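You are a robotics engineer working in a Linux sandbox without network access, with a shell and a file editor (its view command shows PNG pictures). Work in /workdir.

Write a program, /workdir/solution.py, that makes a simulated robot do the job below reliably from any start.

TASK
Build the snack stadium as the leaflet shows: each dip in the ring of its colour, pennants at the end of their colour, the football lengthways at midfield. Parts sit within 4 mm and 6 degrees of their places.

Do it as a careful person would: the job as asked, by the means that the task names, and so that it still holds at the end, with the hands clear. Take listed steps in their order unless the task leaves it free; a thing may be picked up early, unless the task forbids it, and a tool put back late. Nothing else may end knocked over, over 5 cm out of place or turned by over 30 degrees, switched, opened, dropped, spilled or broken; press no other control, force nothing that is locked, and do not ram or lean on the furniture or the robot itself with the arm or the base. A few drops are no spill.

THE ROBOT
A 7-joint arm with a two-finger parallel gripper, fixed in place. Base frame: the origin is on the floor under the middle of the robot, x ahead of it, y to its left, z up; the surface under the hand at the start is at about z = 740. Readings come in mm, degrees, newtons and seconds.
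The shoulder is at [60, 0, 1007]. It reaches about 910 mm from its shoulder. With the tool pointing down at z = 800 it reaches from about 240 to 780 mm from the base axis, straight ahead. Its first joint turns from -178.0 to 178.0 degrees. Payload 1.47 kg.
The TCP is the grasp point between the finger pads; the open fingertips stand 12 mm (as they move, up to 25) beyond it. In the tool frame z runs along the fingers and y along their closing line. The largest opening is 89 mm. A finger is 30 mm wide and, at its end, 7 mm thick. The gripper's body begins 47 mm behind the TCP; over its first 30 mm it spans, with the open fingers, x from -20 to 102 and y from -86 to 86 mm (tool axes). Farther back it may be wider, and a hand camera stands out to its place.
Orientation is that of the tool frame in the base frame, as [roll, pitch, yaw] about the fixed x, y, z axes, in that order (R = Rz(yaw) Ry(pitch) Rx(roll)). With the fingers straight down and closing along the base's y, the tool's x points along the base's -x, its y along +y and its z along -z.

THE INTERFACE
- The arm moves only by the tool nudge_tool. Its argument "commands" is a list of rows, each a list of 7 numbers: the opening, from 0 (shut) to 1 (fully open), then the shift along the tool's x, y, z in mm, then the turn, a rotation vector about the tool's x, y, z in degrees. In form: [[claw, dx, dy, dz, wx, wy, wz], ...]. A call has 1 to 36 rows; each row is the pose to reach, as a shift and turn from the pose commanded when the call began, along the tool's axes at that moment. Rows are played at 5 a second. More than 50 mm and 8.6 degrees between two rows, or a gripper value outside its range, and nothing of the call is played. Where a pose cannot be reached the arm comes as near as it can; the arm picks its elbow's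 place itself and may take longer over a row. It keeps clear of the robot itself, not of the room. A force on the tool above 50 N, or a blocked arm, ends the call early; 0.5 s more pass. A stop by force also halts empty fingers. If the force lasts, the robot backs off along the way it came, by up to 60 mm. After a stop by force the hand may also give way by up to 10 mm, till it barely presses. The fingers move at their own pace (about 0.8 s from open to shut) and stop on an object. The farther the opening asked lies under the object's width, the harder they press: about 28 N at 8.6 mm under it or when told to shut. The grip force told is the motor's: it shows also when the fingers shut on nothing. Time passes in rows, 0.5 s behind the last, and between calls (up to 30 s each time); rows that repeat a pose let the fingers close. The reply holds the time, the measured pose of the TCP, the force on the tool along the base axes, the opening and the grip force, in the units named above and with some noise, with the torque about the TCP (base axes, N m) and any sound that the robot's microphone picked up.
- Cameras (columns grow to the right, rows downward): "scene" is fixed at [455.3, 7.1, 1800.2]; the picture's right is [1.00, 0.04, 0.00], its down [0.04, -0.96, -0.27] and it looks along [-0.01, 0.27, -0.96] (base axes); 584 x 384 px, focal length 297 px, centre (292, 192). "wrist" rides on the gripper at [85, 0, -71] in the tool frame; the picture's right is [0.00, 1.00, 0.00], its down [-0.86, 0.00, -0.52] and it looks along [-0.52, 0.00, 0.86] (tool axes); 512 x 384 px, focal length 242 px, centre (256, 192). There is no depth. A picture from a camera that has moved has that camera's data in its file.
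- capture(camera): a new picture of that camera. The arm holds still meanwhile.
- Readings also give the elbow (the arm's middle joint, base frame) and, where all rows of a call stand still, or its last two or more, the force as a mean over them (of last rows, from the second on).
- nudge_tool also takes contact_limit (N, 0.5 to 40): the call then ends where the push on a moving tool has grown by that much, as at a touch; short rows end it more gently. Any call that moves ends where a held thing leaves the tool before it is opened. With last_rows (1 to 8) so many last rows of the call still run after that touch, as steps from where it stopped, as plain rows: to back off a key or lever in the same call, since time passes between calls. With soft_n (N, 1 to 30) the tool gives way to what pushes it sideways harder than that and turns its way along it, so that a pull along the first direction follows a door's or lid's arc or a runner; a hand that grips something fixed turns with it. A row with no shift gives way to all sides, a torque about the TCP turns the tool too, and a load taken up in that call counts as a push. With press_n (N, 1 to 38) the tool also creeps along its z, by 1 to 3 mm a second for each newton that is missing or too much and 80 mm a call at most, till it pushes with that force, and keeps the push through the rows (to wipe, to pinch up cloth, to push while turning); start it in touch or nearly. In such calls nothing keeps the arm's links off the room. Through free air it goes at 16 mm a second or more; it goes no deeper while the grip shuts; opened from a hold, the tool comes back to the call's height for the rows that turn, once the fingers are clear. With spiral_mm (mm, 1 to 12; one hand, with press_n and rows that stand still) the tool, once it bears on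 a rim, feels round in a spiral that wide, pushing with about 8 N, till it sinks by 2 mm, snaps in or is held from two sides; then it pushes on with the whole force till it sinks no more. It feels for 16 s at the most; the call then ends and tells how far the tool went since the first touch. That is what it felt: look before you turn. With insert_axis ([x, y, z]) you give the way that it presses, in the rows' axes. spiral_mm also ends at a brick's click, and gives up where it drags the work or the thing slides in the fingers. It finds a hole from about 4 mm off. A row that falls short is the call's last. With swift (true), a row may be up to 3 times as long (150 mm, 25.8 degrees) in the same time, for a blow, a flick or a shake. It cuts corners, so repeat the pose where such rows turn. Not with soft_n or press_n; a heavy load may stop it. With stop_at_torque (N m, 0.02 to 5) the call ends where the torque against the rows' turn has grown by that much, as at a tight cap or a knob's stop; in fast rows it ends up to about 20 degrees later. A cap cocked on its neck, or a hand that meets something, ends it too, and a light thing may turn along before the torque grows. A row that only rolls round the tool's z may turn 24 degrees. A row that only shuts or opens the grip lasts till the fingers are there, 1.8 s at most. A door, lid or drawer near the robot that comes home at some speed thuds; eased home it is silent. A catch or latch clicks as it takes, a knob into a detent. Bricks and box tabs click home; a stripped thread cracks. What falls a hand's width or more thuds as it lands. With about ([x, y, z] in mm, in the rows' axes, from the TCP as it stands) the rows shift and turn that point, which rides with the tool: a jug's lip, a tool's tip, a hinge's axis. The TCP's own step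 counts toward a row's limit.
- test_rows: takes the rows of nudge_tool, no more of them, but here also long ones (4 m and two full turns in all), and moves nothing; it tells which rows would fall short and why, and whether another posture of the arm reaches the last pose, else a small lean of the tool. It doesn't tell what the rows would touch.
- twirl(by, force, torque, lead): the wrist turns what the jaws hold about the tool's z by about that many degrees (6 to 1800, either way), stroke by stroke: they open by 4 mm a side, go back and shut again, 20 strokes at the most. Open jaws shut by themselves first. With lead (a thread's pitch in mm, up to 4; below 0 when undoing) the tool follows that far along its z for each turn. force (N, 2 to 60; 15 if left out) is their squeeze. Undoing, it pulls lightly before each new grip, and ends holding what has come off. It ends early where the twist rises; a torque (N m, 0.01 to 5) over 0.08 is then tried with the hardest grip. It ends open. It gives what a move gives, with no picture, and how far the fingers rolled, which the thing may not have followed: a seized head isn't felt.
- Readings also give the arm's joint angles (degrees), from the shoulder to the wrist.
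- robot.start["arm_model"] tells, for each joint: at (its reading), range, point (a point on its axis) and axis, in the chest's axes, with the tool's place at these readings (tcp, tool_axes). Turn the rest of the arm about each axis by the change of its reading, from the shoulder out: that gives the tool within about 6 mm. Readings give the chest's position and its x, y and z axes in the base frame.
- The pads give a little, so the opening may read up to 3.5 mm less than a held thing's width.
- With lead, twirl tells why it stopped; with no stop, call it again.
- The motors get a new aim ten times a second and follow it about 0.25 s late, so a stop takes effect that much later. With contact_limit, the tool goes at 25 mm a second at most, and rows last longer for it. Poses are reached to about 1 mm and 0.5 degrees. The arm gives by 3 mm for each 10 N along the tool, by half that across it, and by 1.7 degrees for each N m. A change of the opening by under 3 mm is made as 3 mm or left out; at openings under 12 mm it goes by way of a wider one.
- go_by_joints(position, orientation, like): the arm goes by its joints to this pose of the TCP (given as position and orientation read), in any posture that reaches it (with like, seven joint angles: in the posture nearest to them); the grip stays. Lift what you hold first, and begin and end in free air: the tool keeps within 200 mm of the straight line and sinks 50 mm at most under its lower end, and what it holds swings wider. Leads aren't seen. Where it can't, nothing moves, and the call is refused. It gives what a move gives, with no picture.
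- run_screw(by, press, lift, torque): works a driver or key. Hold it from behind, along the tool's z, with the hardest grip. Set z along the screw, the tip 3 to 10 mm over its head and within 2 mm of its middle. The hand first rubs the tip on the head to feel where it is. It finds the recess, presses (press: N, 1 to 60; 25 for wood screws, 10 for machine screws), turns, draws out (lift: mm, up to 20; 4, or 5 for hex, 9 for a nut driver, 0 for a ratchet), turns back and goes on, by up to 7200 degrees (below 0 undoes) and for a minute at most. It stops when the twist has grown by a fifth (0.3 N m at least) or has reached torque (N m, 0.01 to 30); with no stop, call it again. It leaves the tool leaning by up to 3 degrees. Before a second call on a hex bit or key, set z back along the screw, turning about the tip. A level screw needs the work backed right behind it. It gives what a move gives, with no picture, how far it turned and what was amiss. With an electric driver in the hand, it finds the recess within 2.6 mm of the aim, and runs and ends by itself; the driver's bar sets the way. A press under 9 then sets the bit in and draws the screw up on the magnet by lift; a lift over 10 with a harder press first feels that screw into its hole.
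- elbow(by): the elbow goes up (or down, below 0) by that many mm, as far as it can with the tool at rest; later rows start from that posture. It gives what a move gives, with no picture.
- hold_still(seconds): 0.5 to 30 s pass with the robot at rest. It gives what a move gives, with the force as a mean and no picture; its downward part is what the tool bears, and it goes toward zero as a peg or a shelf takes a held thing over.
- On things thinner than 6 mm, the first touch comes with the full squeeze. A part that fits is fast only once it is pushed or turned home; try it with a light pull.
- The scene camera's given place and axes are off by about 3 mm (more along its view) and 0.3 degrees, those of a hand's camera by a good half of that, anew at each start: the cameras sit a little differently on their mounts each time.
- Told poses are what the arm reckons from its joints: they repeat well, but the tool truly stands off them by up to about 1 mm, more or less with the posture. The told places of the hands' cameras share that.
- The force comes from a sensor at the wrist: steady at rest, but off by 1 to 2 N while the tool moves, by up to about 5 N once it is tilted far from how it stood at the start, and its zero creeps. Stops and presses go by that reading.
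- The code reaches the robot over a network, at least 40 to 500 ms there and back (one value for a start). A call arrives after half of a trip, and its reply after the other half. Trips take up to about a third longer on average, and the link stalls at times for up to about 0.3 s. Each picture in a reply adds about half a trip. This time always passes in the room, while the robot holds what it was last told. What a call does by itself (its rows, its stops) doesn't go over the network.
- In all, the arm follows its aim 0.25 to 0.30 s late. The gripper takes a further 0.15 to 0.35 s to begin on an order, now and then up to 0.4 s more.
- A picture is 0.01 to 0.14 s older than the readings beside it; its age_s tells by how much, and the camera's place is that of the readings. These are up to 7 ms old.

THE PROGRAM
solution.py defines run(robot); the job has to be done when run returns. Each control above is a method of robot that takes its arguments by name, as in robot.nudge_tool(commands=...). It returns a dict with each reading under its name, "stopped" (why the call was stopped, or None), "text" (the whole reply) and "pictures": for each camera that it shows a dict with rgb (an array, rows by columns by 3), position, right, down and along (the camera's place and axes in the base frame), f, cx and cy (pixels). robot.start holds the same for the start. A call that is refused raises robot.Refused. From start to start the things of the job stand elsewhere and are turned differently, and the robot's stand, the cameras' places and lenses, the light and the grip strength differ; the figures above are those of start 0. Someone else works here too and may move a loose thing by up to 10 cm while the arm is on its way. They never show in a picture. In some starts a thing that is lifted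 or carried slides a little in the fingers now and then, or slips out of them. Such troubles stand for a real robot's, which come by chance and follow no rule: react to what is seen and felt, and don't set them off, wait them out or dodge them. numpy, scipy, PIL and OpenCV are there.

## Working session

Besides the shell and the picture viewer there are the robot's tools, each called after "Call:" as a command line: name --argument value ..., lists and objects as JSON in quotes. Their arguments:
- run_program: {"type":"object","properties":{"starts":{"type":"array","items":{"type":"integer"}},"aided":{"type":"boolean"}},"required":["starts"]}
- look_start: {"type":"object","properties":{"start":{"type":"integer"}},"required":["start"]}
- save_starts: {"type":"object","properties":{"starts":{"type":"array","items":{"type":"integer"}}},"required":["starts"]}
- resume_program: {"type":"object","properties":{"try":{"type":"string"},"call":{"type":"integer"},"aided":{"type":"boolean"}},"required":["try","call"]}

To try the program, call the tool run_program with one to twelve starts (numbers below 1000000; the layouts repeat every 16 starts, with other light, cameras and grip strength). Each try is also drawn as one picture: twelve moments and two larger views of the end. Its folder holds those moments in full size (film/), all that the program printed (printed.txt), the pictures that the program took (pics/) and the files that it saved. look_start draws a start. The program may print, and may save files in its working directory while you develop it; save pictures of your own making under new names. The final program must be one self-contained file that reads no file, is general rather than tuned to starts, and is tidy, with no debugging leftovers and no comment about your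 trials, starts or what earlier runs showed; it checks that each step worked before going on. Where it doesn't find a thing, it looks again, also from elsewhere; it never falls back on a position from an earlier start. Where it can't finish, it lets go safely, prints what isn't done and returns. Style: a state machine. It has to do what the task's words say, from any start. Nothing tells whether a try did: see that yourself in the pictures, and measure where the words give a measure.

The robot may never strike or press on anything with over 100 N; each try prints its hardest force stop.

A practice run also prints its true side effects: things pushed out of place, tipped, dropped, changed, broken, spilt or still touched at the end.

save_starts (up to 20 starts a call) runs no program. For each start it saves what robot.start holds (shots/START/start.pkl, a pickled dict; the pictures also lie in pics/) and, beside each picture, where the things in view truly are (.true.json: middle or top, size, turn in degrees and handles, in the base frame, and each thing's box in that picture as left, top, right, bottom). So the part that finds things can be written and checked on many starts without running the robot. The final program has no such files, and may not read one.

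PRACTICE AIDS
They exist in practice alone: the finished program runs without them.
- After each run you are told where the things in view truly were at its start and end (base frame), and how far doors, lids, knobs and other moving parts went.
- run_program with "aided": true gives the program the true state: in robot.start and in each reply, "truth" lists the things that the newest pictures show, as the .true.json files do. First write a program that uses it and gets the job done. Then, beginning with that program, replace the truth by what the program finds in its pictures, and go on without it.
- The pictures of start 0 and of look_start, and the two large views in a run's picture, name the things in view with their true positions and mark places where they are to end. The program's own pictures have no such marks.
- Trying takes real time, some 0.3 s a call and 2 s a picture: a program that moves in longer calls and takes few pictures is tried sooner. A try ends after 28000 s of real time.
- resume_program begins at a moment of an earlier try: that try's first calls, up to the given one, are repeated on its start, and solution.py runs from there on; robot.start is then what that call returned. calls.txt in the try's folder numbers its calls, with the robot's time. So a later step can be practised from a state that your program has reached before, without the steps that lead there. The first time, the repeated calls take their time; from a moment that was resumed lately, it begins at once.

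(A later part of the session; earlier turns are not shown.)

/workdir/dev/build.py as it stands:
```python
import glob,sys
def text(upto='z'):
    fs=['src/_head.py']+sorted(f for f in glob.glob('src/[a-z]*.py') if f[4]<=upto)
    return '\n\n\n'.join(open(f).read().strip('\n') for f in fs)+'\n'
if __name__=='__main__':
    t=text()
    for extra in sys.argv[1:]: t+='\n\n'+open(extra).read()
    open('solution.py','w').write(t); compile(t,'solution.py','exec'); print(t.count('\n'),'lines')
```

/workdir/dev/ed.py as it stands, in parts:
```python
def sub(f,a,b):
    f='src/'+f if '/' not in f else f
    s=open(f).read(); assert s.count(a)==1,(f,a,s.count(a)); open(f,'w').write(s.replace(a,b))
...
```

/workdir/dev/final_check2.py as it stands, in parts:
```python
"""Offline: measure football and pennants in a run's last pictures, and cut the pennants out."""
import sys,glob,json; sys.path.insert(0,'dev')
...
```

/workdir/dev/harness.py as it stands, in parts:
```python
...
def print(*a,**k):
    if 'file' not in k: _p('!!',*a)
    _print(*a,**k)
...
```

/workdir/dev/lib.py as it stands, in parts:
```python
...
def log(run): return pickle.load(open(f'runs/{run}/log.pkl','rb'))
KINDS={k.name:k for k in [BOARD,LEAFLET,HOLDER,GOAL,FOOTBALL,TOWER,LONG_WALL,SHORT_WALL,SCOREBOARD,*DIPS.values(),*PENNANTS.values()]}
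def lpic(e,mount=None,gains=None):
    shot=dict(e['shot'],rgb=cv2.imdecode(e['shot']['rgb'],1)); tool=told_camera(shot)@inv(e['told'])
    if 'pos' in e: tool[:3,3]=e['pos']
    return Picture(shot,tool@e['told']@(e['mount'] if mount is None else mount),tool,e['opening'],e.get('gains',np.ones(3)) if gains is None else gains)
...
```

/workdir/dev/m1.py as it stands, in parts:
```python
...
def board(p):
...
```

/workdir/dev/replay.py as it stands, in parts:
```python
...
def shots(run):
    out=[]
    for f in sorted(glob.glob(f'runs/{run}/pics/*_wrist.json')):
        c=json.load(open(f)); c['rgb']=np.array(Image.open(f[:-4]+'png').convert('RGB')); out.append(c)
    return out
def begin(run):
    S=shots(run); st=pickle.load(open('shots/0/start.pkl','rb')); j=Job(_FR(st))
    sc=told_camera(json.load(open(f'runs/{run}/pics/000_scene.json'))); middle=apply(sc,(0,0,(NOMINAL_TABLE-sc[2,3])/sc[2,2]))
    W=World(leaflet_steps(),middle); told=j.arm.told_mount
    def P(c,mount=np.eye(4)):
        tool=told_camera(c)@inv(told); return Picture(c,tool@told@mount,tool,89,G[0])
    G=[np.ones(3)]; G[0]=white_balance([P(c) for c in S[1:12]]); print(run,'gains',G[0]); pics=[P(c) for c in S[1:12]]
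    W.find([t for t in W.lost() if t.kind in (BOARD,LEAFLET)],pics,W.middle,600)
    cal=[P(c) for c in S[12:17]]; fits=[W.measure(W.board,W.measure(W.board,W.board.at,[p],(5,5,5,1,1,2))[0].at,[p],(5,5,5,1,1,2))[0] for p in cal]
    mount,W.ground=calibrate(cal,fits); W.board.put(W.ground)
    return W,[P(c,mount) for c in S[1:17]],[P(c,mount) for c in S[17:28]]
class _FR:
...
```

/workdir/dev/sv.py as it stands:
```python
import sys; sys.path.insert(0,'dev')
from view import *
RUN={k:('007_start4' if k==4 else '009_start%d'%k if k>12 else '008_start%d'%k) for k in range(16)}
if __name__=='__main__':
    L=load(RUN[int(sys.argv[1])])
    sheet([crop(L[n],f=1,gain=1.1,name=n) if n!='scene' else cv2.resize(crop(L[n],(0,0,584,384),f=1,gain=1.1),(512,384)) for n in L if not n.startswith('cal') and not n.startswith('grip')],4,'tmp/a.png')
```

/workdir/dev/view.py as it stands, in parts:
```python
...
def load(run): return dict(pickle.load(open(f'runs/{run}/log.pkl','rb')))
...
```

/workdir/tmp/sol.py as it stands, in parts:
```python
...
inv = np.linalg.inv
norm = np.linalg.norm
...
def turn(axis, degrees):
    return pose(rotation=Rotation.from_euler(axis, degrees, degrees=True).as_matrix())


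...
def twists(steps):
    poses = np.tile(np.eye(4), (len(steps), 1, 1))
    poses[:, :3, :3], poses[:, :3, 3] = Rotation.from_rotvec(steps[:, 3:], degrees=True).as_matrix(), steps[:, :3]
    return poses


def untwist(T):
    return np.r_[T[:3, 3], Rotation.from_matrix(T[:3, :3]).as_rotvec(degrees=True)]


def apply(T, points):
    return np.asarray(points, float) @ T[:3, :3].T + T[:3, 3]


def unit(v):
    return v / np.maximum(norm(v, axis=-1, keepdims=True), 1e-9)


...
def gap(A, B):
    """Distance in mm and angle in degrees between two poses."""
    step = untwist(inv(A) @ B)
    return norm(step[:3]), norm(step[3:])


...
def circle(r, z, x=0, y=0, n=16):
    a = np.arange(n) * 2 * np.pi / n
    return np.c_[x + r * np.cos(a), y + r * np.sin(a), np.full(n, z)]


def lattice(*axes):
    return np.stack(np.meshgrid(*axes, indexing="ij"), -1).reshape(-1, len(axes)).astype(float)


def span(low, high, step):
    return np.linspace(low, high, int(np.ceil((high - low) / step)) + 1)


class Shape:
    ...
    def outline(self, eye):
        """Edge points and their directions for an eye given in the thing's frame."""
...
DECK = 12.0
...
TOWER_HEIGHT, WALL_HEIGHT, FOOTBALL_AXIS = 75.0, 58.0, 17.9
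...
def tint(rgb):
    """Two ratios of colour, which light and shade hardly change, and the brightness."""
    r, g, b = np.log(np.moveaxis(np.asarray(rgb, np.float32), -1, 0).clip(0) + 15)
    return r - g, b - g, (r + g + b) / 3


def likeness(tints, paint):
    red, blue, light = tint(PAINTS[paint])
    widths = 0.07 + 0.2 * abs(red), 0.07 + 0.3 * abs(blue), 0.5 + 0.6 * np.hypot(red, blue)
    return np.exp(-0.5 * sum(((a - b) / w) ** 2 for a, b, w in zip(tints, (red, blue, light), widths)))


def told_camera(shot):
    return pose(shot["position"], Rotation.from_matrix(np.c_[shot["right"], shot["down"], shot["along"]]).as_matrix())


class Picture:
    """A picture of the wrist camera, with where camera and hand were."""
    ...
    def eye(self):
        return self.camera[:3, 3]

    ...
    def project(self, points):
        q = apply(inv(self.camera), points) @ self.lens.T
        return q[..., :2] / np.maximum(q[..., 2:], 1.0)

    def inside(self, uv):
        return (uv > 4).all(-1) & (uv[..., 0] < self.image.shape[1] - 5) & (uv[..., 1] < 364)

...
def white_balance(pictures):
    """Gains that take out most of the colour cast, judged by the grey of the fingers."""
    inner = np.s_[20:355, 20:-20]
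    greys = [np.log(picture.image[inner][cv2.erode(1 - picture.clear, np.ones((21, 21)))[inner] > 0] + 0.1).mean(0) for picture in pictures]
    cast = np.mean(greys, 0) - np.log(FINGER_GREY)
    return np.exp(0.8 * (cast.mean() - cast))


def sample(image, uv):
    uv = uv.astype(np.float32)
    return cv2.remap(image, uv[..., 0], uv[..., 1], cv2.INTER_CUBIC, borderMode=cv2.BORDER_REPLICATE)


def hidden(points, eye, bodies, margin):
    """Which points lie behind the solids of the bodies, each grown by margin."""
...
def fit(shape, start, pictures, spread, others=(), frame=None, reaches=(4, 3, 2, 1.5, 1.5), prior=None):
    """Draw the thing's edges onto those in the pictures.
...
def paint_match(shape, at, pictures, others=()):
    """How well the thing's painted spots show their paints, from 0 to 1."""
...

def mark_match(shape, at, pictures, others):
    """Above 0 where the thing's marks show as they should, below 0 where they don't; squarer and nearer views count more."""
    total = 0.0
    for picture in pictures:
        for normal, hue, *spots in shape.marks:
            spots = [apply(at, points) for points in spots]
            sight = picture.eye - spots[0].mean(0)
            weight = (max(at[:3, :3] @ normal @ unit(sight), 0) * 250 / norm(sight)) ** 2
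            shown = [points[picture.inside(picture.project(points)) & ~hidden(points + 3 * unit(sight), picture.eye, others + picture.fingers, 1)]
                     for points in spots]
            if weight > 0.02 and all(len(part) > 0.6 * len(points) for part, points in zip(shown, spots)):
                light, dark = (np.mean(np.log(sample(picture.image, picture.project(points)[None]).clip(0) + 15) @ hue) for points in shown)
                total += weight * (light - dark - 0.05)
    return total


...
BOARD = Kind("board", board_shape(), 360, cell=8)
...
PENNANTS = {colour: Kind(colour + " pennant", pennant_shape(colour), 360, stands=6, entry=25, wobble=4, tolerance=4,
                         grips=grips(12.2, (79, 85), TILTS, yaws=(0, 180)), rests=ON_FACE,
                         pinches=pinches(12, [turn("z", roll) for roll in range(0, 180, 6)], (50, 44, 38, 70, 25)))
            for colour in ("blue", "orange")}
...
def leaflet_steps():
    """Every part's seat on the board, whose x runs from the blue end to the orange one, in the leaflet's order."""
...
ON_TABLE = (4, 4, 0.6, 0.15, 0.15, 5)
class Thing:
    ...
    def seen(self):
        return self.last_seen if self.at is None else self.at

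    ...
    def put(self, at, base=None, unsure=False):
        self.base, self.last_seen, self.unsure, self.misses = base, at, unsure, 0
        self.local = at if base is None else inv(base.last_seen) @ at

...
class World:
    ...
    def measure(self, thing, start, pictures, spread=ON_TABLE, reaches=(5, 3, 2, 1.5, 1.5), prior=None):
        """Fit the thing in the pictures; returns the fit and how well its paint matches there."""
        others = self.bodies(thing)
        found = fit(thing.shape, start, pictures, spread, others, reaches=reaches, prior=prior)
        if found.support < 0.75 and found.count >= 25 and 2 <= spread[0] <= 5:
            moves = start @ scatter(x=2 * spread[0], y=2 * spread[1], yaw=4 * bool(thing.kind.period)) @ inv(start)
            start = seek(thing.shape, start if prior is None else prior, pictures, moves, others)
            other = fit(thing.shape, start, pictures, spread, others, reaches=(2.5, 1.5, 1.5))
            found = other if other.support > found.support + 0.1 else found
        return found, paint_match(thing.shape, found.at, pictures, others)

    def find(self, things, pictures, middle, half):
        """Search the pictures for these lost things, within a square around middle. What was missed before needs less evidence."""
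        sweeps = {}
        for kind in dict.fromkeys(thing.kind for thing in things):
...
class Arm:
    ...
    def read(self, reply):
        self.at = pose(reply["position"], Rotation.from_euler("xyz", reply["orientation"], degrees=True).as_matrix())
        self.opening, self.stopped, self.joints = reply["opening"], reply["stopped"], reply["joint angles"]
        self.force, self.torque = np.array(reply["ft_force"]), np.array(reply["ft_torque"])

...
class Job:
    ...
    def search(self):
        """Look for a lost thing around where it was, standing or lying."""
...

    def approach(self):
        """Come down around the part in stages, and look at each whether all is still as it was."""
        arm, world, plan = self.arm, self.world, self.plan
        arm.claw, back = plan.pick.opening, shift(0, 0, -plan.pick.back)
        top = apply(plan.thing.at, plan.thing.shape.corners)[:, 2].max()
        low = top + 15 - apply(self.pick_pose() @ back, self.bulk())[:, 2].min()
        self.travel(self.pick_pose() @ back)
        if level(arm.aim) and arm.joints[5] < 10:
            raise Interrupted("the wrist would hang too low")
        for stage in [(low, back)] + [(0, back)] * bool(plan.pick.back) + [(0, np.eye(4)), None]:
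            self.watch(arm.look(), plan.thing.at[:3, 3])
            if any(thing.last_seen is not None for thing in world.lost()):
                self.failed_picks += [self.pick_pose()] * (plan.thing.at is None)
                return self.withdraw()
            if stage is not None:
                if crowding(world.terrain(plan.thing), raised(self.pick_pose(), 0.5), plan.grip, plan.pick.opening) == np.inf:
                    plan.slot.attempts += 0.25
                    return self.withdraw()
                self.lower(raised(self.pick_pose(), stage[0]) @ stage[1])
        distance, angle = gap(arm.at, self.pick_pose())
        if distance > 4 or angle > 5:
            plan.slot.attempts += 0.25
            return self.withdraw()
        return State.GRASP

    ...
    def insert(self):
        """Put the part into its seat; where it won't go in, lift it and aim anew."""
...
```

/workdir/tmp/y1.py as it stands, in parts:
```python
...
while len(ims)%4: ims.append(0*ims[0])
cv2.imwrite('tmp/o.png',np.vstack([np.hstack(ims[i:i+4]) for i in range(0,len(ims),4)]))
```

```bash
cd /workdir; cat > tmp/y3.py <<'E'
import sys,glob,re; sys.path.insert(0,'dev')
from lib import *
rows=[]
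for r in sorted(glob.glob('runs/04[5789]_*')):
    run=r[5:]
    try: L=log(run)
    except Exception: continue
    D=open(r+'/debug.txt').read().split('\n')
    for i,e in enumerate(L):
        if e['state']=='verify' and 'pennant' in e['things'][e['cur']][0]:
            n,T,_=e['things'][e['cur']]; s=KINDS[n].shape; B=e['things'][0][1]; p=lpic(e)
            seat=min((B@q.seat for q in leaflet_steps() if q.step==8),key=lambda S:norm((S-T)[:3,3]))
            oth=[(KINDS[m].shape,U) for k,(m,U,_) in enumerate(e['things']) if U is not None and k!=e['cur']]
            ex=max((fit(s,seat@turn('z',y),[p],(2,2,.5,.3,.3,3),oth,reaches=(3,2,1.5)) for y in range(-20,21,4)),key=lambda h:h.support+paint_match(s,h.at,[p],oth))
            k=next(k for k,l in enumerate(D) if l.endswith('pic %d call %d'%(i,e['n'])))
            j=max(m for m in range(k) if 'INSERT' in D[m])
            rows.append((abs(untwist(inv(seat)@ex.at)[5]),untwist(inv(seat)@ex.at)[5],run,[l[9:150] for l in D[j+1:k] if re.search(r' c\d+ ',l)],e['pos'],apply(inv(seat),e['pos']+0)))
rows.sort(key=lambda r:-r[0]); pickle.dump(rows,open('tmp/y3.pkl','wb'))
for a,y,run,ls,*_ in rows[:11]+rows[60:66]:
    print('==',run,round(y,1),len(ls)); print('\n'.join(ls[-5:-1]))
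E
python tmp/y3.py
```

```text
== 047_start34 15.4 6
 c553 10 pr6.7so1.4 [ 0.08 -0.36  3.23 -0.03 -0.31 -0.06] F[-0.42 -0.    0.5 ] M[-0.02 -0.04 -0.02] w11.6 g28 
 c554 8 pr8.7so1.4 [ 0.1   0.5  -1.99 -0.32  0.09 -0.21] F[-1.13 -1.41  9.4 ] M[-0.13 -0.05 -0.03] w11.6 g28 
 c555 8 pr3.7so1.4 [-0.39 -0.44 -2.2   0.27  0.19  0.3 ] F[1.27 0.85 3.2 ] M[ 0.04 -0.12 -0.02] w11.6 g28 
 c556 4  z878.5 F[-0.4, 0.6, 0.6] M[-0.09, -0.04, -0.02] w32.3 g0 
== 047_start37 -14.8 4
 c482 15 pr7.8so1.4 [  0.56   0.24 -12.64   0.01  -0.05  -0.23] F[ 0.64 -1.61  8.  ] M[-0.07 -0.06 -0.02] w11.5 g28 
 c483 8 pr2.8so1.4 [  0.37  -0.65 -12.74   0.21  -0.15  -0.23] F[0.57 0.15 3.3 ] M[ 0.01 -0.02  0.  ] w11.5 g27 
 c484 4  z880.9 F[0.0, -0.3, 0.0] M[0.01, 0.01, -0.01] w32.4 g0 
== 045_start29 13.7 6
 c655 10 pr6.3so1.5 [ 0.07  0.31 -0.82  0.07  0.18 -0.04] F[ 0.   -0.43  1.  ] M[ 0.13 -0.01  0.  ] w11.5 g28 
 c656 7 pr8.3so1.5 [ 0.28 -0.46 -0.92 -0.13  0.08 -0.04] F[-0.36  0.75  8.6 ] M[0.2  0.02 0.  ] w11.5 g28 
 c657 8 pr3.3so1.5 [ 0.27 -0.16 -0.92 -0.43 -0.02 -0.04] F[ 0.36 -0.78  2.9 ] M[ 0.03  0.01 -0.02] w11.5 g28 
 c658 4  z880.0 F[0.2, 0.4, 0.2] M[-0.06, 0.03, -0.01] w32.3 g0 
== 047_start38 11.8 6
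 c901 10 pr4.5so1.9 [-0.16 -0.16  5.48 -0.21 -0.08 -0.12] F[-0.92 -1.2  -1.3 ] M[ 0.16 -0.19  0.13] w11.6 g22 
 c902 9 pr6.5so1.9 [-0.09 -0.33 -2.43  0.14  0.02 -0.13] F[-1.7  -0.56  6.1 ] M[ 0.23 -0.21  0.15] w11.6 g22 
 c903 8 pr1.5so1.9 [-0.23  0.   -2.43 -0.04  0.02 -0.12] F[-1.2  -0.91  2.6 ] M[ 0.18 -0.19  0.13] w11.6 g22 
 c904 4  z877.2 F[1.3, 0.2, -1.2] M[0.03, 0.27, 0.11] w32.9 g0 
== 045_start32 -11.5 6
 c493 10 pr5.7so1.3 [-0.14  0.49  3.42  0.   -0.24 -0.05] F[ 0.21 -0.36 -0.4 ] M[0.06 0.03 0.02] w12.0 g28 
 c494 8 pr7.7so1.3 [-0.14  0.62 -2.08  0.   -0.14 -0.05] F[ 0.48 -0.77  7.2 ] M[-0.03 -0.07  0.  ] w12.0 g28 
 c495 8 pr2.7so1.3 [-0.57 -0.51 -2.28 -0.1   0.06 -0.05] F[-0.01 -0.56  2.8 ] M[ 0.01 -0.02  0.  ] w11.7 g28 
 c496 4  z879.4 F[-0.5, -0.2, -0.3] M[0.02, -0.08, 0.01] w32.4 g0 
== 047_start34 -11.2 6
 c530 10 pr6.7so1.5 [-0.2   0.26  0.84  0.11  0.29  0.32] F[0.49 0.07 0.9 ] M[ 0.01  0.08 -0.01] w11.6 g28 
 c531 7 pr8.7so1.5 [ 0.15 -0.38 -2.46  0.32  0.09  0.22] F[-0.35  0.49  7.3 ] M[-0.01  0.1  -0.02] w11.6 g28 
 c532 8 pr3.7so1.5 [ 0.08 -0.16 -2.46  0.02  0.09  0.22] F[-0.   -0.57  3.6 ] M[-0.08  0.05 -0.  ] w11.6 g28 
 c533 4  z877.5 F[-0.3, 0.4, 0.9] M[-0.06, -0.04, -0.01] w32.3 g0 
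== 049_start51 -10.3 6
 c513 10 pr5.9so1.3 [ 0.19 -0.08  5.88  0.    0.09 -0.01] F[-0.21  0.21  0.1 ] M[-0.01 -0.02  0.  ] w11.6 g22 
 c514 9 pr7.9so1.3 [ 0.4   0.68  0.38  0.   -0.01 -0.01] F[-0.78  0.23  6.8 ] M[ 0.02 -0.05  0.  ] w11.6 g22 
 c515 8 pr2.9so1.3 [ 0.47  0.19  0.38  0.   -0.01 -0.01] F[-0.35  1.07  3.1 ] M[ 0.1  -0.07  0.01] w11.6 g22 
 c516 4  z878.4 F[-0.1, 0.2, 0.2] M[-0.01, -0.02, 0.0] w32.8 g0 
== 045_start32 8.8 6
 c533 10 pr6.0so1.3 [-0.06 -0.23  1.92  0.04 -0.21 -0.02] F[ 0.14 -0.28  0.  ] M[0.04 0.01 0.01] w12.0 g28 
 c534 8 pr8.0so1.3 [ 0.24  0.6  -2.29 -0.16  0.09 -0.02] F[ 0.13 -0.83  7.  ] M[-0.05  0.01  0.01] w12.0 g28 
 c535 8 pr3.0so1.3 [-0.05 -0.11 -2.39  0.04  0.09 -0.02] F[-0.14  0.57  2.8 ] M[-0.01 -0.01  0.01] w12.0 g28 
 c536 4  z879.5 F[0.0, -0.2, -0.1] M[0.03, -0.01, 0.01] w32.4 g0 
== 048_start40 7.0 6
 c493 10 pr6.9so1.6 [-0.7  -0.34  8.16 -0.02  0.19 -0.07] F[0.22 0.2  0.7 ] M[-0.01  0.04  0.  ] w12.1 g28 
 c494 10 pr8.9so1.6 [-0.25 -0.59 -0.54  0.28  0.19 -0.17] F[-1.53  1.43  9.6 ] M[ 0.02  0.13 -0.01] w12.1 g28 
 c495 8 pr3.9so1.6 [-0.4   0.21 -0.64 -0.02  0.09 -0.07] F[ 0.2  -0.36  3.7 ] M[-0.04  0.09 -0.01] w12.1 g28 
 c496 4  z877.7 F[-0.6, 0.1, 0.8] M[-0.02, -0.08, -0.01] w32.4 g0 
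== 049_start54 5.8 6
 c552 10 pr6.1so1.3 [ 0.45 -0.4   1.27 -0.25 -0.16  0.01] F[0. 0. 0.] M[-0.02  0.02  0.01] w11.9 g28 
 c553 7 pr8.1so1.3 [ 0.58  0.01  0.18  0.15 -0.26 -0.01] F[-0.05 -0.06  6.7 ] M[0.02 0.01 0.03] w11.9 g28 
 c554 8 pr3.1so1.3 [ 0.38 -0.53  0.17 -0.09 -0.16  0.02] F[0.15 0.01 3.3 ] M[-0.04  0.04  0.  ] w11.9 g28 
 c555 4  z877.6 F[0.2, -0.2, 0.1] M[0.03, 0.05, 0.01] w32.5 g0 
== 045_start30 -3.6 6
 c487 10 pr5.5so1.8 [ 0.23 -0.25  1.3   0.23 -0.14  0.05] F[ 0.79  0.48 -0.4 ] M[-0.08  0.12 -0.01] w12.0 g28 
 c488 7 pr7.5so1.8 [ 0.5  -0.82 -2.01  0.23  0.06  0.05] F[-0.19  0.91  6.6 ] M[-0.02  0.18 -0.02] w12.0 g28 
 c489 8 pr2.5so1.8 [ 0.5  -0.68 -2.    0.33 -0.04  0.05] F[1.07 0.19 2.3 ] M[-0.09  0.11 -0.01] w12.0 g28 
 c490 4  z878.4 F[-0.8, 0.1, -0.4] M[-0.02, -0.14, -0.01] w32.5 g0 
== 049_start46 0.3 6
 c505 10 pr4.8so1.1 [-0.05  0.26  7.17  0.1   0.12 -0.19] F[ 0.15  0.28 -0.9 ] M[-0.03  0.04  0.03] w11.9 g28 
 c506 10 pr6.8so1.1 [-0.11  0.6   0.37 -0.1   0.42 -0.19] F[-0.49  0.09  4.8 ] M[0.   0.04 0.03] w11.9 g28 
 c507 8 pr1.8so1.1 [-0.05 -0.32  0.37 -0.2   0.42 -0.19] F[-0.05  1.21  1.7 ] M[0.04 0.05 0.03] w11.9 g28 
 c508 4  z880.1 F[0.2, 0.0, -0.8] M[0.02, 0.04, 0.03] w32.4 g0 
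== 049_start56 0.3 6
 c531 10 pr5.5so1.6 [ 0.16 -0.04  6.19 -0.14  0.07 -0.09] F[-0.32 -0.69 -0.3 ] M[ 0.07 -0.02  0.01] w12.1 g28 
 c532 9 pr7.5so1.6 [ 0.46 -0.81  0.21 -0.14 -0.23 -0.1 ] F[-0.7   0.18  7.  ] M[ 0.05 -0.05 -0.01] w12.1 g28 
 c533 8 pr2.5so1.6 [ 0.46 -0.68  0.21 -0.04 -0.23 -0.16] F[-0.27 -0.91  2.6 ] M[ 0.01 -0.01 -0.01] w12.1 g28 
 c534 4  z878.8 F[0.4, 0.2, -0.5] M[-0.02, 0.05, 0.0] w32.4 g0 
== 047_start38 -0.3 6
 c852 10 pr4.9so2.4 [ 0.22  0.24  3.93 -0.08 -0.09 -0.04] F[-0.56 -1.   -1.1 ] M[ 0.17 -0.07  0.08] w12.0 g22 
 c853 8 pr6.9so2.4 [ 0.01 -0.4  -2.47 -0.28 -0.09 -0.07] F[-0.35  0.22  5.6 ] M[ 0.25 -0.1   0.07] w12.0 g21 
 c854 8 pr1.9so2.4 [ 0.15 -0.41 -2.47 -0.08 -0.09 -0.04] F[-0.91 -0.78  1.3 ] M[ 0.23 -0.13  0.08] w12.0 g22 
 c855 4  z879.2 F[1.0, 0.1, -1.0] M[-0.01, 0.18, 0.06] w31.5 g0 
== 049_start47 0.3 6
 c487 10 pr5.6so1.3 [ 0.04  0.19  6.82  0.09  0.13 -0.02] F[-0.1  0.1 -0.1] M[-0.01 -0.04  0.02] w12.1 g28 
 c488 9 pr7.6so1.3 [-0.04  0.78  0.52 -0.21  0.03 -0.12] F[-0.18 -1.2   8.2 ] M[-0.07  0.03  0.02] w12.1 g28 
 c489 8 pr2.6so1.3 [-0.47 -0.57  0.62  0.19  0.13 -0.02] F[0.3 1.1 0.4] M[ 0.06 -0.1   0.02] w12.1 g27 
 c490 4  z880.7 F[0.1, 0.3, -0.2] M[-0.07, 0.02, 0.01] w32.5 g0 
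== 049_start52 0.3 6
 c495 10 pr6.8so1.6 [ 0.38  0.38  6.03  0.14 -0.25 -0.  ] F[-0.11 -0.8   0.8 ] M[0.1  0.01 0.01] w12.0 g28 
 c496 9 pr8.8so1.6 [ 0.19 -0.59  0.53  0.24 -0.05 -0.  ] F[ 0.79 -0.3   8.5 ] M[ 0.13 -0.04  0.01] w12.0 g28 
 c497 8 pr3.8so1.6 [-0.1   0.45  0.73  0.34 -0.05 -0.  ] F[ 0.87 -1.71  5.3 ] M[ 0.05 -0.1   0.01] w12.0 g28 
 c498 4  z881.3 F[0.9, -0.1, 0.9] M[0.02, 0.13, 0.0] w32.5 g0 
== 049_start47 -0.2 6
 c438 10 pr6.1so1.1 [ 0.35  0.41  5.16  0.35  0.08 -0.11] F[ 0.4 -0.5  0.3] M[0.07 0.03 0.02] w12.1 g28 
 c439 9 pr8.1so1.1 [ 0.46 -0.06  1.06  0.15  0.08 -0.01] F[-0.82  0.99  9.2 ] M[0.06 0.08 0.01] w12.1 g28 
 c440 8 pr3.1so1.1 [ 0.41  0.16  1.16 -0.05 -0.32 -0.11] F[0.39 0.1  3.2 ] M[ 0.03 -0.01  0.02] w12.1 g28 
 c441 4  z879.0 F[0.2, 0.0, -0.1] M[-0.03, 0.06, 0.01] w32.5 g0 
```

```bash
cd /workdir; python - <<'E'
import pickle,glob,numpy as np,collections
names=collections.Counter()
for r in sorted(glob.glob('runs/04[5789]_*')):
    try: L=pickle.load(open(r+'/log.pkl','rb'))
    except Exception: continue
    fl=[q for e in L for q in (e['truth'] or []) if 'field' in q.get('name','')]
    if not fl: continue
    field=fl[-1]; seen=[]
    T=[np.array(q['centre']) for q in L[-1]['truth'] if 'tower' in q['name']]
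    for e in L:
        for q in e['truth'] or []:
            names[q['name']]+=1
            if 'ball' in q['name']:
                c=np.array(q['centre'])-field['centre']; a=np.radians(field['yaw'])
                x,y=c[0]*np.cos(a)+c[1]*np.sin(a),-c[0]*np.sin(a)+c[1]*np.cos(a)
                if np.hypot(x,y)<20 and q['centre'][2]<775: seen.append((e['n'],e['state'],round(x,1),round(y,1),q['centre'][2],(q['yaw']-field['yaw']+90)%180-90,q.get('tilt')))
    print(r[5:],len(seen),[tuple(map(str,s)) for s in seen[-1:]])
print(names)
E
```

```text
045_start25 0 []
045_start29 0 []
045_start30 0 []
045_start31 0 []
045_start32 0 []
045_start33 0 []
047_start31 0 []
047_start34 0 []
047_start35 0 []
047_start37 0 []
047_start38 0 []
048_start36 0 []
048_start39 0 []
048_start40 0 []
048_start41 0 []
048_start42 0 []
048_start43 0 []
048_start44 0 []
048_start45 0 []
049_start46 0 []
049_start47 0 []
049_start48 0 []
049_start49 0 []
049_start50 0 []
049_start51 0 []
049_start52 0 []
049_start53 0 []
049_start54 0 []
049_start55 0 []
049_start56 0 []
049_start57 0 []
Counter({'corner tower': 19710, 'long stadium wall': 10182, 'short stadium wall': 10088, 'goal post': 9912, 'stadium field': 5091, 'salsa dip': 5091, 'sour cream dip': 5038, 'queso dip': 5036, 'scoreboard': 5017, 'guacamole dip': 4974, 'blue pennant': 1080, 'orange pennant': 237})
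```

```bash
cd /workdir; PYTHONPATH=dev python - <<'E'
from ed import *
sub('src/c_vision.py','''def mark_match(shape, at, pictures, others):''','''def flag_headings(shape, at, pictures, others):
    """The pennant, turned about its pole till its flag lies best on its colour: by a little, and by any angle."""
    yaws, (paint, spots, _) = np.arange(-180, 180, 1.5), shape.spots[1]
    poses = at @ twists(np.outer(yaws, np.eye(6)[5]))
    points, scores = spots @ poses[:, :3, :3].transpose(0, 2, 1) + poses[:, None, :3, 3], np.zeros(len(yaws))
    for picture in pictures:
        uv, covered = picture.project(points), hidden(points.reshape(-1, 3), picture.eye, others + picture.fingers, 0.5)
        scores += (likeness(tint(sample(picture.image, uv)), paint) * (picture.inside(uv) & ~covered.reshape(len(yaws), -1))).sum(1)
    return poses[np.unique([np.argmax(scores * (abs(yaws) < 30)), np.argmax(scores)])]


def mark_match(shape, at, pictures, others):''')
sub('src/e_world.py','''            found = other if other.support > found.support + 0.1 else found
        return''','''            found = other if other.support > found.support + 0.1 else found
        if thing.kind in PENNANTS.values() and found.support > 0.3:
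            for start in flag_headings(thing.shape, found.at, pictures, others):
                other = fit(thing.shape, start, pictures, spread, others, reaches=(2.5, 1.5, 1.5))
                found = other if other.support * other.count > (found.support + 0.04) * max(found.count, other.count) else found
        return''')
E
cat > tmp/y4.py <<'E'
import sys,glob; sys.path.insert(0,'dev')
from lib import *
import sol
fh=sol.flag_headings
def world(e):
    W=World(leaflet_steps(),np.array([400,300,740.]))
    for t,(n,T,_) in zip(W.things,e['things']):
        if T is not None: t.put(T)
    return W
def both(W,t,start,P,spread,**k):
    sol.flag_headings=lambda *a:[]; a,pa=W.measure(t,start,P,spread,**k)
    sol.flag_headings=fh; t0=time.time(); b,pb=W.measure(t,start,P,spread,**k); return a,b,time.time()-t0
ch=n_app=0; worst=0
for r in sorted(glob.glob('runs/04[5789]_*')):
    run=r[5:]
    try: L=log(run)
    except Exception: continue
    ver=[];ins=[];last={}
    for i,e in enumerate(L):
        if e['cur'] is None or 'pennant' not in e['things'][e['cur']][0] or e['things'][e['cur']][1] is None: continue
        W=world(e); t=W.things[e['cur']]; B=W.board.at
        if e['state']=='verify':
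            seat=min((B@q.seat for q in leaflet_steps() if q.step==8),key=lambda S:norm((S-t.at)[:3,3]))
            a,b,dt=both(W,t,seat,[lpic(e)],(2,2,.5,.3,.3,3)); y=untwist(inv(seat)@b.at)[5]; last[e['cur']]=y
            if abs(y)>2 or gap(a.at,b.at)[1]>1: ver.append('%.1f>%.1f s%.2f>%.2f'%(untwist(inv(seat)@a.at)[5],y,a.support,b.support))
        if e['state']=='approach' and not t.tumbled:
            a,b,dt=both(W,t,t.at,[lpic(e)],ON_TABLE); n_app+=1
            if gap(a.at,b.at)[1]>1: print('   approach change',run,i,round(gap(a.at,b.at)[1],1),a.support,b.support,a.count,b.count)
    if L[-1]['state']=='inspect':
        E=[e for e in L[-4:] if e['state']=='inspect']; W=world(E[0]); P=[lpic(e) for e in E]; B=W.board.at
        for k,t in enumerate(W.things):
            if t.kind in PENNANTS.values():
                seat=min((B@q.seat for q in leaflet_steps() if q.step==8),key=lambda S:norm((S-t.at)[:3,3]))
                a,b,dt=both(W,t,seat,P,(2,2,1,.3,.3,3)); worst=max(worst,dt)
                ins.append('%.1f/%.1f(s%.2f>%.2f)'%(last.get(k,99),untwist(inv(seat)@b.at)[5],a.support,b.support))
    print(run,ver,' '.join(ins),flush=True)
print(n_app,worst)
E
time python tmp/y4.py
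```

```text
045_start25 [] 
045_start29 ['-1.1>13.6 s0.61>0.83'] 13.6/13.8(s0.66>0.80) -0.0/0.2(s0.88>0.88) -0.5/-0.4(s0.79>0.79) -1.8/-1.4(s0.75>0.75)
045_start30 [] -0.5/-0.2(s0.78>0.78) -1.1/-0.5(s0.79>0.79) -0.6/0.3(s0.73>0.73) -1.6/-1.2(s0.76>0.76)
045_start31 [] 
045_start32 ['1.3>-10.9 s0.50>0.71', '2.4>8.8 s0.48>0.75'] -0.2/-0.4(s0.73>0.73) -0.1/0.7(s0.71>0.71) -0.0/0.0(s0.79>0.79) 0.0/1.1(s0.73>0.73)
045_start33 [] 1.0/0.8(s0.85>0.85) 1.2/0.5(s0.89>0.89) -0.1/-0.5(s0.82>0.82) 0.1/0.5(s0.85>0.85)
047_start31 [] -0.4/-0.1(s0.87>0.87) -0.3/-0.7(s0.81>0.81) 0.3/-0.2(s0.87>0.87) 0.1/0.5(s0.85>0.85)
047_start34 ['-1.9>-11.1 s0.57>0.82', '0.7>15.4 s0.54>0.89', '2.2>2.2 s0.90>0.90'] -1.2/-1.1(s0.81>0.81) -0.6/-0.9(s0.78>0.78) 2.2/1.9(s0.87>0.87) -0.2/0.3(s0.85>0.85)
047_start35 [] -0.1/0.0(s0.85>0.85) 0.8/0.3(s0.83>0.83) -0.2/-0.1(s0.90>0.90) 0.0/0.3(s0.83>0.83)Traceback (most recent call last):
  File "/workdir/tmp/y4.py", line 29, in <module>
    if L[-1]['state']=='inspect':
       ~^^^^
IndexError: list index out of range

real	0m24.344s
user	0m24.419s
sys	0m0.183s
```

```bash
cd /workdir; sed -i "s/if L\[-1\]\['state'\]=='inspect':/if L and L[-1]['state']=='inspect':/; s/runs\/04\[5789\]_\*/runs\/04[789]_*/" tmp/y4.py; echo "print('done')" >> tmp/y4.py; time python tmp/y4.py
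```

```text
047_start31 [] -0.4/-0.1(s0.87>0.87) -0.3/-0.7(s0.81>0.81) 0.3/-0.2(s0.87>0.87) 0.1/0.5(s0.85>0.85)
047_start34 ['-1.9>-11.1 s0.57>0.82', '0.7>15.4 s0.54>0.89', '2.2>2.2 s0.90>0.90'] -1.2/-1.1(s0.81>0.81) -0.6/-0.9(s0.78>0.78) 2.2/1.9(s0.87>0.87) -0.2/0.3(s0.85>0.85)
047_start35 [] -0.1/0.0(s0.85>0.85) 0.8/0.3(s0.83>0.83) -0.2/-0.1(s0.90>0.90) 0.0/0.3(s0.83>0.83)
047_start36 [] 
047_start37 ['1.7>-14.7 s0.64>0.96'] 0.4/1.1(s0.85>0.85) -14.7/-15.3(s0.72>0.84) 0.1/-0.3(s0.85>0.85) 0.2/0.7(s0.88>0.88)
047_start38 ['-0.1>11.8 s0.33>0.69'] 
048_start36 [] -0.1/0.7(s0.83>0.83) -0.5/-0.7(s0.79>0.79) -0.2/-0.3(s0.76>0.76) 0.1/-0.2(s0.88>0.88)
048_start39 [] -0.1/0.3(s0.89>0.89) 0.4/0.8(s0.85>0.85) 0.1/-0.4(s0.85>0.85) -0.2/-0.7(s0.90>0.90)
048_start40 ['0.2>7.0 s0.61>0.78'] 0.2/0.1(s0.85>0.85) -0.6/-0.1(s0.84>0.84) 0.0/-0.8(s0.81>0.81) -0.1/-0.3(s0.79>0.79)
048_start41 [] -0.7/-0.3(s0.87>0.87) 0.6/0.2(s0.79>0.79) 0.2/0.3(s0.80>0.80) 0.0/0.4(s0.71>0.71)
048_start42 [] 0.2/1.0(s0.76>0.76) -0.8/-0.4(s0.78>0.78) 0.7/-0.2(s0.78>0.78) -0.5/-0.0(s0.83>0.83)
048_start43 [] -1.2/-1.0(s0.83>0.83) -0.0/0.7(s0.86>0.86) -0.7/-0.6(s0.77>0.77) 0.0/0.3(s0.76>0.76)
048_start44 [] 0.0/0.1(s0.84>0.84) 0.9/0.8(s0.80>0.80) 0.4/-0.2(s0.81>0.81) -0.0/0.3(s0.79>0.79)
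048_start45 [] 0.2/0.1(s0.70>0.70) -0.3/-1.1(s0.80>0.80) 0.2/0.0(s0.86>0.86) -0.0/0.8(s0.78>0.78)
049_start46 [] -0.0/0.2(s0.87>0.87) 0.4/-0.2(s0.79>0.79) 1.3/1.7(s0.87>0.87) 0.1/0.0(s0.80>0.80)
049_start47 [] 0.1/0.1(s0.89>0.89) 0.3/0.2(s0.81>0.81) -1.2/-1.3(s0.82>0.82) -0.3/0.0(s0.81>0.81)
049_start48 [] -0.1/0.3(s0.87>0.87) -0.2/-0.1(s0.88>0.88) -1.4/-0.8(s0.79>0.79) 0.7/0.6(s0.84>0.84)
049_start49 [] -0.0/0.1(s0.75>0.75) -0.1/0.3(s0.85>0.85) -0.7/-0.9(s0.81>0.81) -0.2/0.7(s0.78>0.78)
049_start50 [] -0.5/-0.5(s0.85>0.85) -0.4/0.3(s0.87>0.87) -0.0/-0.2(s0.79>0.79) -0.9/-0.2(s0.83>0.83)
049_start51 ['0.3>-10.3 s0.61>0.88'] -0.1/0.2(s0.84>0.84) 0.4/0.9(s0.88>0.88) -10.3/-10.4(s0.65>0.84) -0.6/-0.1(s0.83>0.83)
049_start52 [] -0.2/-0.4(s0.85>0.85) 0.5/0.7(s0.91>0.91) -0.2/-0.4(s0.83>0.83) 0.3/0.7(s0.86>0.86)
049_start53 [] -0.2/-0.0(s0.85>0.85) 0.5/-0.4(s0.86>0.86) 0.0/-0.7(s0.81>0.81) 0.2/0.7(s0.82>0.82)
049_start54 ['5.8>5.8 s0.91>0.91'] -0.1/-0.3(s0.86>0.86) -0.0/-0.2(s0.80>0.80) -0.3/0.2(s0.86>0.86) 0.6/1.3(s0.82>0.82)
049_start55 [] 0.2/0.1(s0.76>0.76) -0.1/0.6(s0.81>0.81) -0.6/-0.8(s0.72>0.72) 0.1/-0.7(s0.77>0.77)
049_start56 ['-2.8>-2.8 s0.84>0.84'] 0.3/0.3(s0.83>0.83) 0.4/0.7(s0.77>0.77) 0.1/0.2(s0.80>0.80) -2.8/-2.5(s0.77>0.77)
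049_start57 [] -0.2/-0.3(s0.88>0.88) -0.2/-0.3(s0.87>0.87) -0.1/-0.4(s0.86>0.86) -0.1/0.3(s0.80>0.80)
312 0.24858760833740234
done
real	0m58.008s
user	0m57.911s
sys	0m0.296s
```

```bash
cd /workdir; cat > dev/final_check.py <<'E'
"""Offline: measure football and pennants in a run's last pictures, and cut the pennants out."""
import sys,glob,json; sys.path.insert(0,'dev')
import replay
from replay import *
rows=[]; st=pickle.load(open('shots/0/start.pkl','rb')); told=Job(replay._FR(st)).arm.told_mount
def blob(p,B):
    """Centroid and long axis of the brown patch, at the height of the football's widest outline."""
    g=lattice(span(-60,60,.5),span(-36,36,.5)); uv=p.project(apply(B,np.c_[g,np.full(len(g),DECK+.5+FOOTBALL_AXIS)])).reshape(241,145,2)
    r,b,_=tint(sample(p.image,uv)); m=(r>0.05).astype(np.uint8); m=cv2.morphologyEx(m,cv2.MORPH_OPEN,np.ones((5,5)))
    c=max(cv2.findContours(m,cv2.RETR_EXTERNAL,cv2.CHAIN_APPROX_NONE)[0],key=cv2.contourArea); M=cv2.moments(cv2.convexHull(c))
    return M['m01']/M['m00']*.5-60,M['m10']/M['m00']*.5-36,np.degrees(.5*np.arctan2(2*M['mu11'],M['mu02']-M['mu20']))
for r in sorted(glob.glob('runs/'+sys.argv[1]+'*'),key=lambda r:int(r.split('start')[1])):
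    run=r.split('/')[1]; S=shots(run); W,a,b=begin(run); mount=inv(told_camera(S[1]))@a[0].camera
    gains=white_balance([Picture(c,told_camera(c),told_camera(c)@inv(told),89,np.ones(3)) for c in S[1:12]])
    pics=[]
    for f in sorted(glob.glob(r+'/pics/*_wrist.json'),key=lambda f:int(f.split('/')[-1].split('_')[0]))[-4:]:
        c=json.load(open(f)); c['rgb']=np.array(Image.open(f[:-4]+'png').convert('RGB'))
        pics.append((Picture(c,told_camera(c)@mount,told_camera(c)@inv(told),89,gains),c['rgb']))
    P=[p for p,_ in pics]; slots=leaflet_steps(); B=W.board.at
    B=fit(BOARD.shape,B,P,(3,3,1,.3,.3,2),[(s.kind.shape,B@s.seat) for s in slots]).at
    out=['ball blob x %.1f y %.1f yaw %.1f'%tuple(np.mean([blob(p,B) for p in P],0))];tiles=[]
    for s in slots:
        if s.step in(4,8):
            seat=B@s.seat; others=[(t.kind.shape,B@t.seat) for t in slots if t is not s]; sh=s.kind.shape
            f=max((fit(sh,seat@turn('z',y),P,(4,4,4,2,2,4) if s.step==8 else (4,4,1,.5,.5,4),others,seat@sh.middle,(4,3,2,1.5,1.5)) for y in range(-24,25,4)),key=lambda f:f.support)
            d=((f.at-seat)@sh.middle)[:3,3]
            out.append('%s %.1f z%.1f %.1f%s s%.2f'%(s.kind.name[:2],norm(d[:2]),d[2],gap(seat,f.at)[1],'deg' if gap(seat,f.at)[1]<5 else 'DEG!!',f.support))
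            if s.step==8:
                def merit(p):
                    pts=apply(seat,sh.corners[::3])
                    return p[0].inside(p[0].project(pts)).mean()+0.3*abs(unit(p[0].eye-seat[:3,3])@seat[:3,1])-hidden(pts,p[0].eye,p[0].fingers,0).mean()
                p,rgb=max(pics,key=merit); u,v=p.project(apply(seat,(15,0,55))).round().astype(int)
                t=cv2.resize(np.pad(rgb,((200,200),(200,200),(0,0)))[v+140:v+260,u+140:u+260,::-1],None,fx=1.5,fy=1.5,interpolation=cv2.INTER_CUBIC)
                tip=(p.project(apply(seat,(48.8,0,70.2)))-(u-60,v-60)+.5)*1.5; cv2.circle(t,tuple(tip.round().astype(int)),6,(255,0,255),1)
                if not tiles: cv2.putText(t,run.split('start')[1],(2,16),0,.6,(255,0,255),2)
                tiles.append(t)
    print(run,' | '.join(out),flush=True); rows.append(np.hstack(tiles))
while len(rows)%2: rows.append(0*rows[0])
cv2.imwrite('tmp/o.png',np.vstack([np.hstack([rows[i],np.full((180,12,3),255,np.uint8),rows[i+1]]) for i in range(0,len(rows),2)]))
E
python dev/final_check.py 049_start51 2>&1 | grep -v gains; python dev/final_check.py 050 2>&1 | grep -v gains
```

```text
049_start51 ball blob x 1.8 y 0.8 yaw -1.4 | fo 1.8 z0.7 1.3deg s0.97 | bl 0.8 z2.5 0.3deg s0.85 | or 1.4 z1.8 1.0deg s0.90 | or 0.8 z2.5 10.6DEG!! s0.85 | bl 0.4 z2.2 0.9deg s0.84
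050_start58 ball blob x 2.1 y 0.5 yaw -0.2 | fo 2.0 z1.0 0.1deg s0.98 | bl 1.2 z3.1 0.5deg s0.84 | or 1.1 z1.8 0.7deg s0.89 | or 0.6 z2.6 1.0deg s0.79 | bl 0.8 z2.5 1.1deg s0.77
050_start59 ball blob x -1.9 y 0.1 yaw -0.8 | fo 2.0 z0.5 0.9deg s0.98 | bl 0.3 z0.5 0.3deg s0.89 | or 0.4 z0.8 0.9deg s0.89 | or 1.3 z-0.0 0.9deg s0.79 | bl 0.6 z1.5 0.7deg s0.83
050_start60 ball blob x 2.4 y 0.7 yaw -0.6 | fo 2.2 z0.4 0.4deg s0.98 | bl 0.7 z0.7 0.5deg s0.83 | or 0.3 z0.5 1.0deg s0.90 | or 0.5 z0.7 0.6deg s0.85 | bl 0.4 z1.8 0.4deg s0.80
050_start61 ball blob x 1.1 y 1.0 yaw -0.9 | fo 1.3 z0.8 0.2deg s0.94 | bl 0.4 z1.8 0.5deg s0.85 | or 1.6 z1.3 0.6deg s0.86 | or 0.8 z3.3 0.6deg s0.78 | bl 0.4 z1.7 0.6deg s0.79
050_start62 ball blob x 1.6 y 1.0 yaw -0.6 | fo 1.7 z1.0 0.2deg s0.92 | bl 0.5 z3.6 0.4deg s0.76 | or 0.5 z2.8 0.3deg s0.77 | or 0.8 z2.8 1.6deg s0.76 | bl 1.1 z2.8 0.5deg s0.74
050_start63 ball blob x 1.3 y 1.0 yaw -0.8 | fo 1.5 z0.7 1.1deg s0.94 | bl 1.4 z3.6 0.7deg s0.87 | or 0.3 z1.7 0.6deg s0.75 | or 0.9 z3.5 1.0deg s0.75 | bl 0.4 z3.0 2.1deg s0.81
050_start64 ball blob x 1.3 y 0.1 yaw -1.2 | fo 1.2 z0.6 0.1deg s0.94 | bl 1.5 z0.9 0.7deg s0.75 | or 1.5 z4.0 0.3deg s0.72 | or 0.9 z3.8 0.6deg s0.75 | bl 1.7 z5.0 2.7deg s0.71
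050_start65 ball blob x 2.0 y -0.0 yaw -0.9 | fo 1.9 z0.9 1.7deg s0.97 | bl 0.5 z2.5 0.8deg s0.84 | or 0.9 z1.5 0.6deg s0.82 | or 0.3 z1.6 0.5deg s0.80 | bl 1.0 z0.9 0.5deg s0.78
050_start66 ball blob x -0.9 y 0.5 yaw -0.5 | fo 1.2 z0.5 0.4deg s0.97 | bl 0.9 z1.4 0.4deg s0.85 | or 1.2 z-0.2 1.5deg s0.88 | or 0.2 z1.5 1.2deg s0.80 | bl 0.7 z0.9 0.4deg s0.75
050_start67 ball blob x 1.4 y 0.5 yaw -0.4 | fo 1.3 z0.7 0.6deg s0.95 | bl 1.0 z2.7 0.9deg s0.76 | or 2.1 z1.7 0.5deg s0.77 | or 1.1 z1.9 1.2deg s0.78 | bl 2.5 z1.4 0.8deg s0.77
050_start68 ball blob x -0.7 y 0.4 yaw -0.9 | fo 0.8 z0.8 1.3deg s0.96 | bl 1.7 z1.6 0.6deg s0.75 | or 0.6 z3.3 1.0deg s0.79 | or 2.0 z2.0 0.8deg s0.75 | bl 0.3 z3.2 1.1deg s0.80
050_start69 ball blob x 2.2 y 0.5 yaw -0.5 | fo 2.1 z0.5 0.2deg s0.98 | bl 1.2 z1.6 0.1deg s0.89 | or 0.7 z1.6 0.5deg s0.88 | or 0.6 z1.0 0.4deg s0.87 | bl 1.3 z1.8 3.1deg s0.90
```

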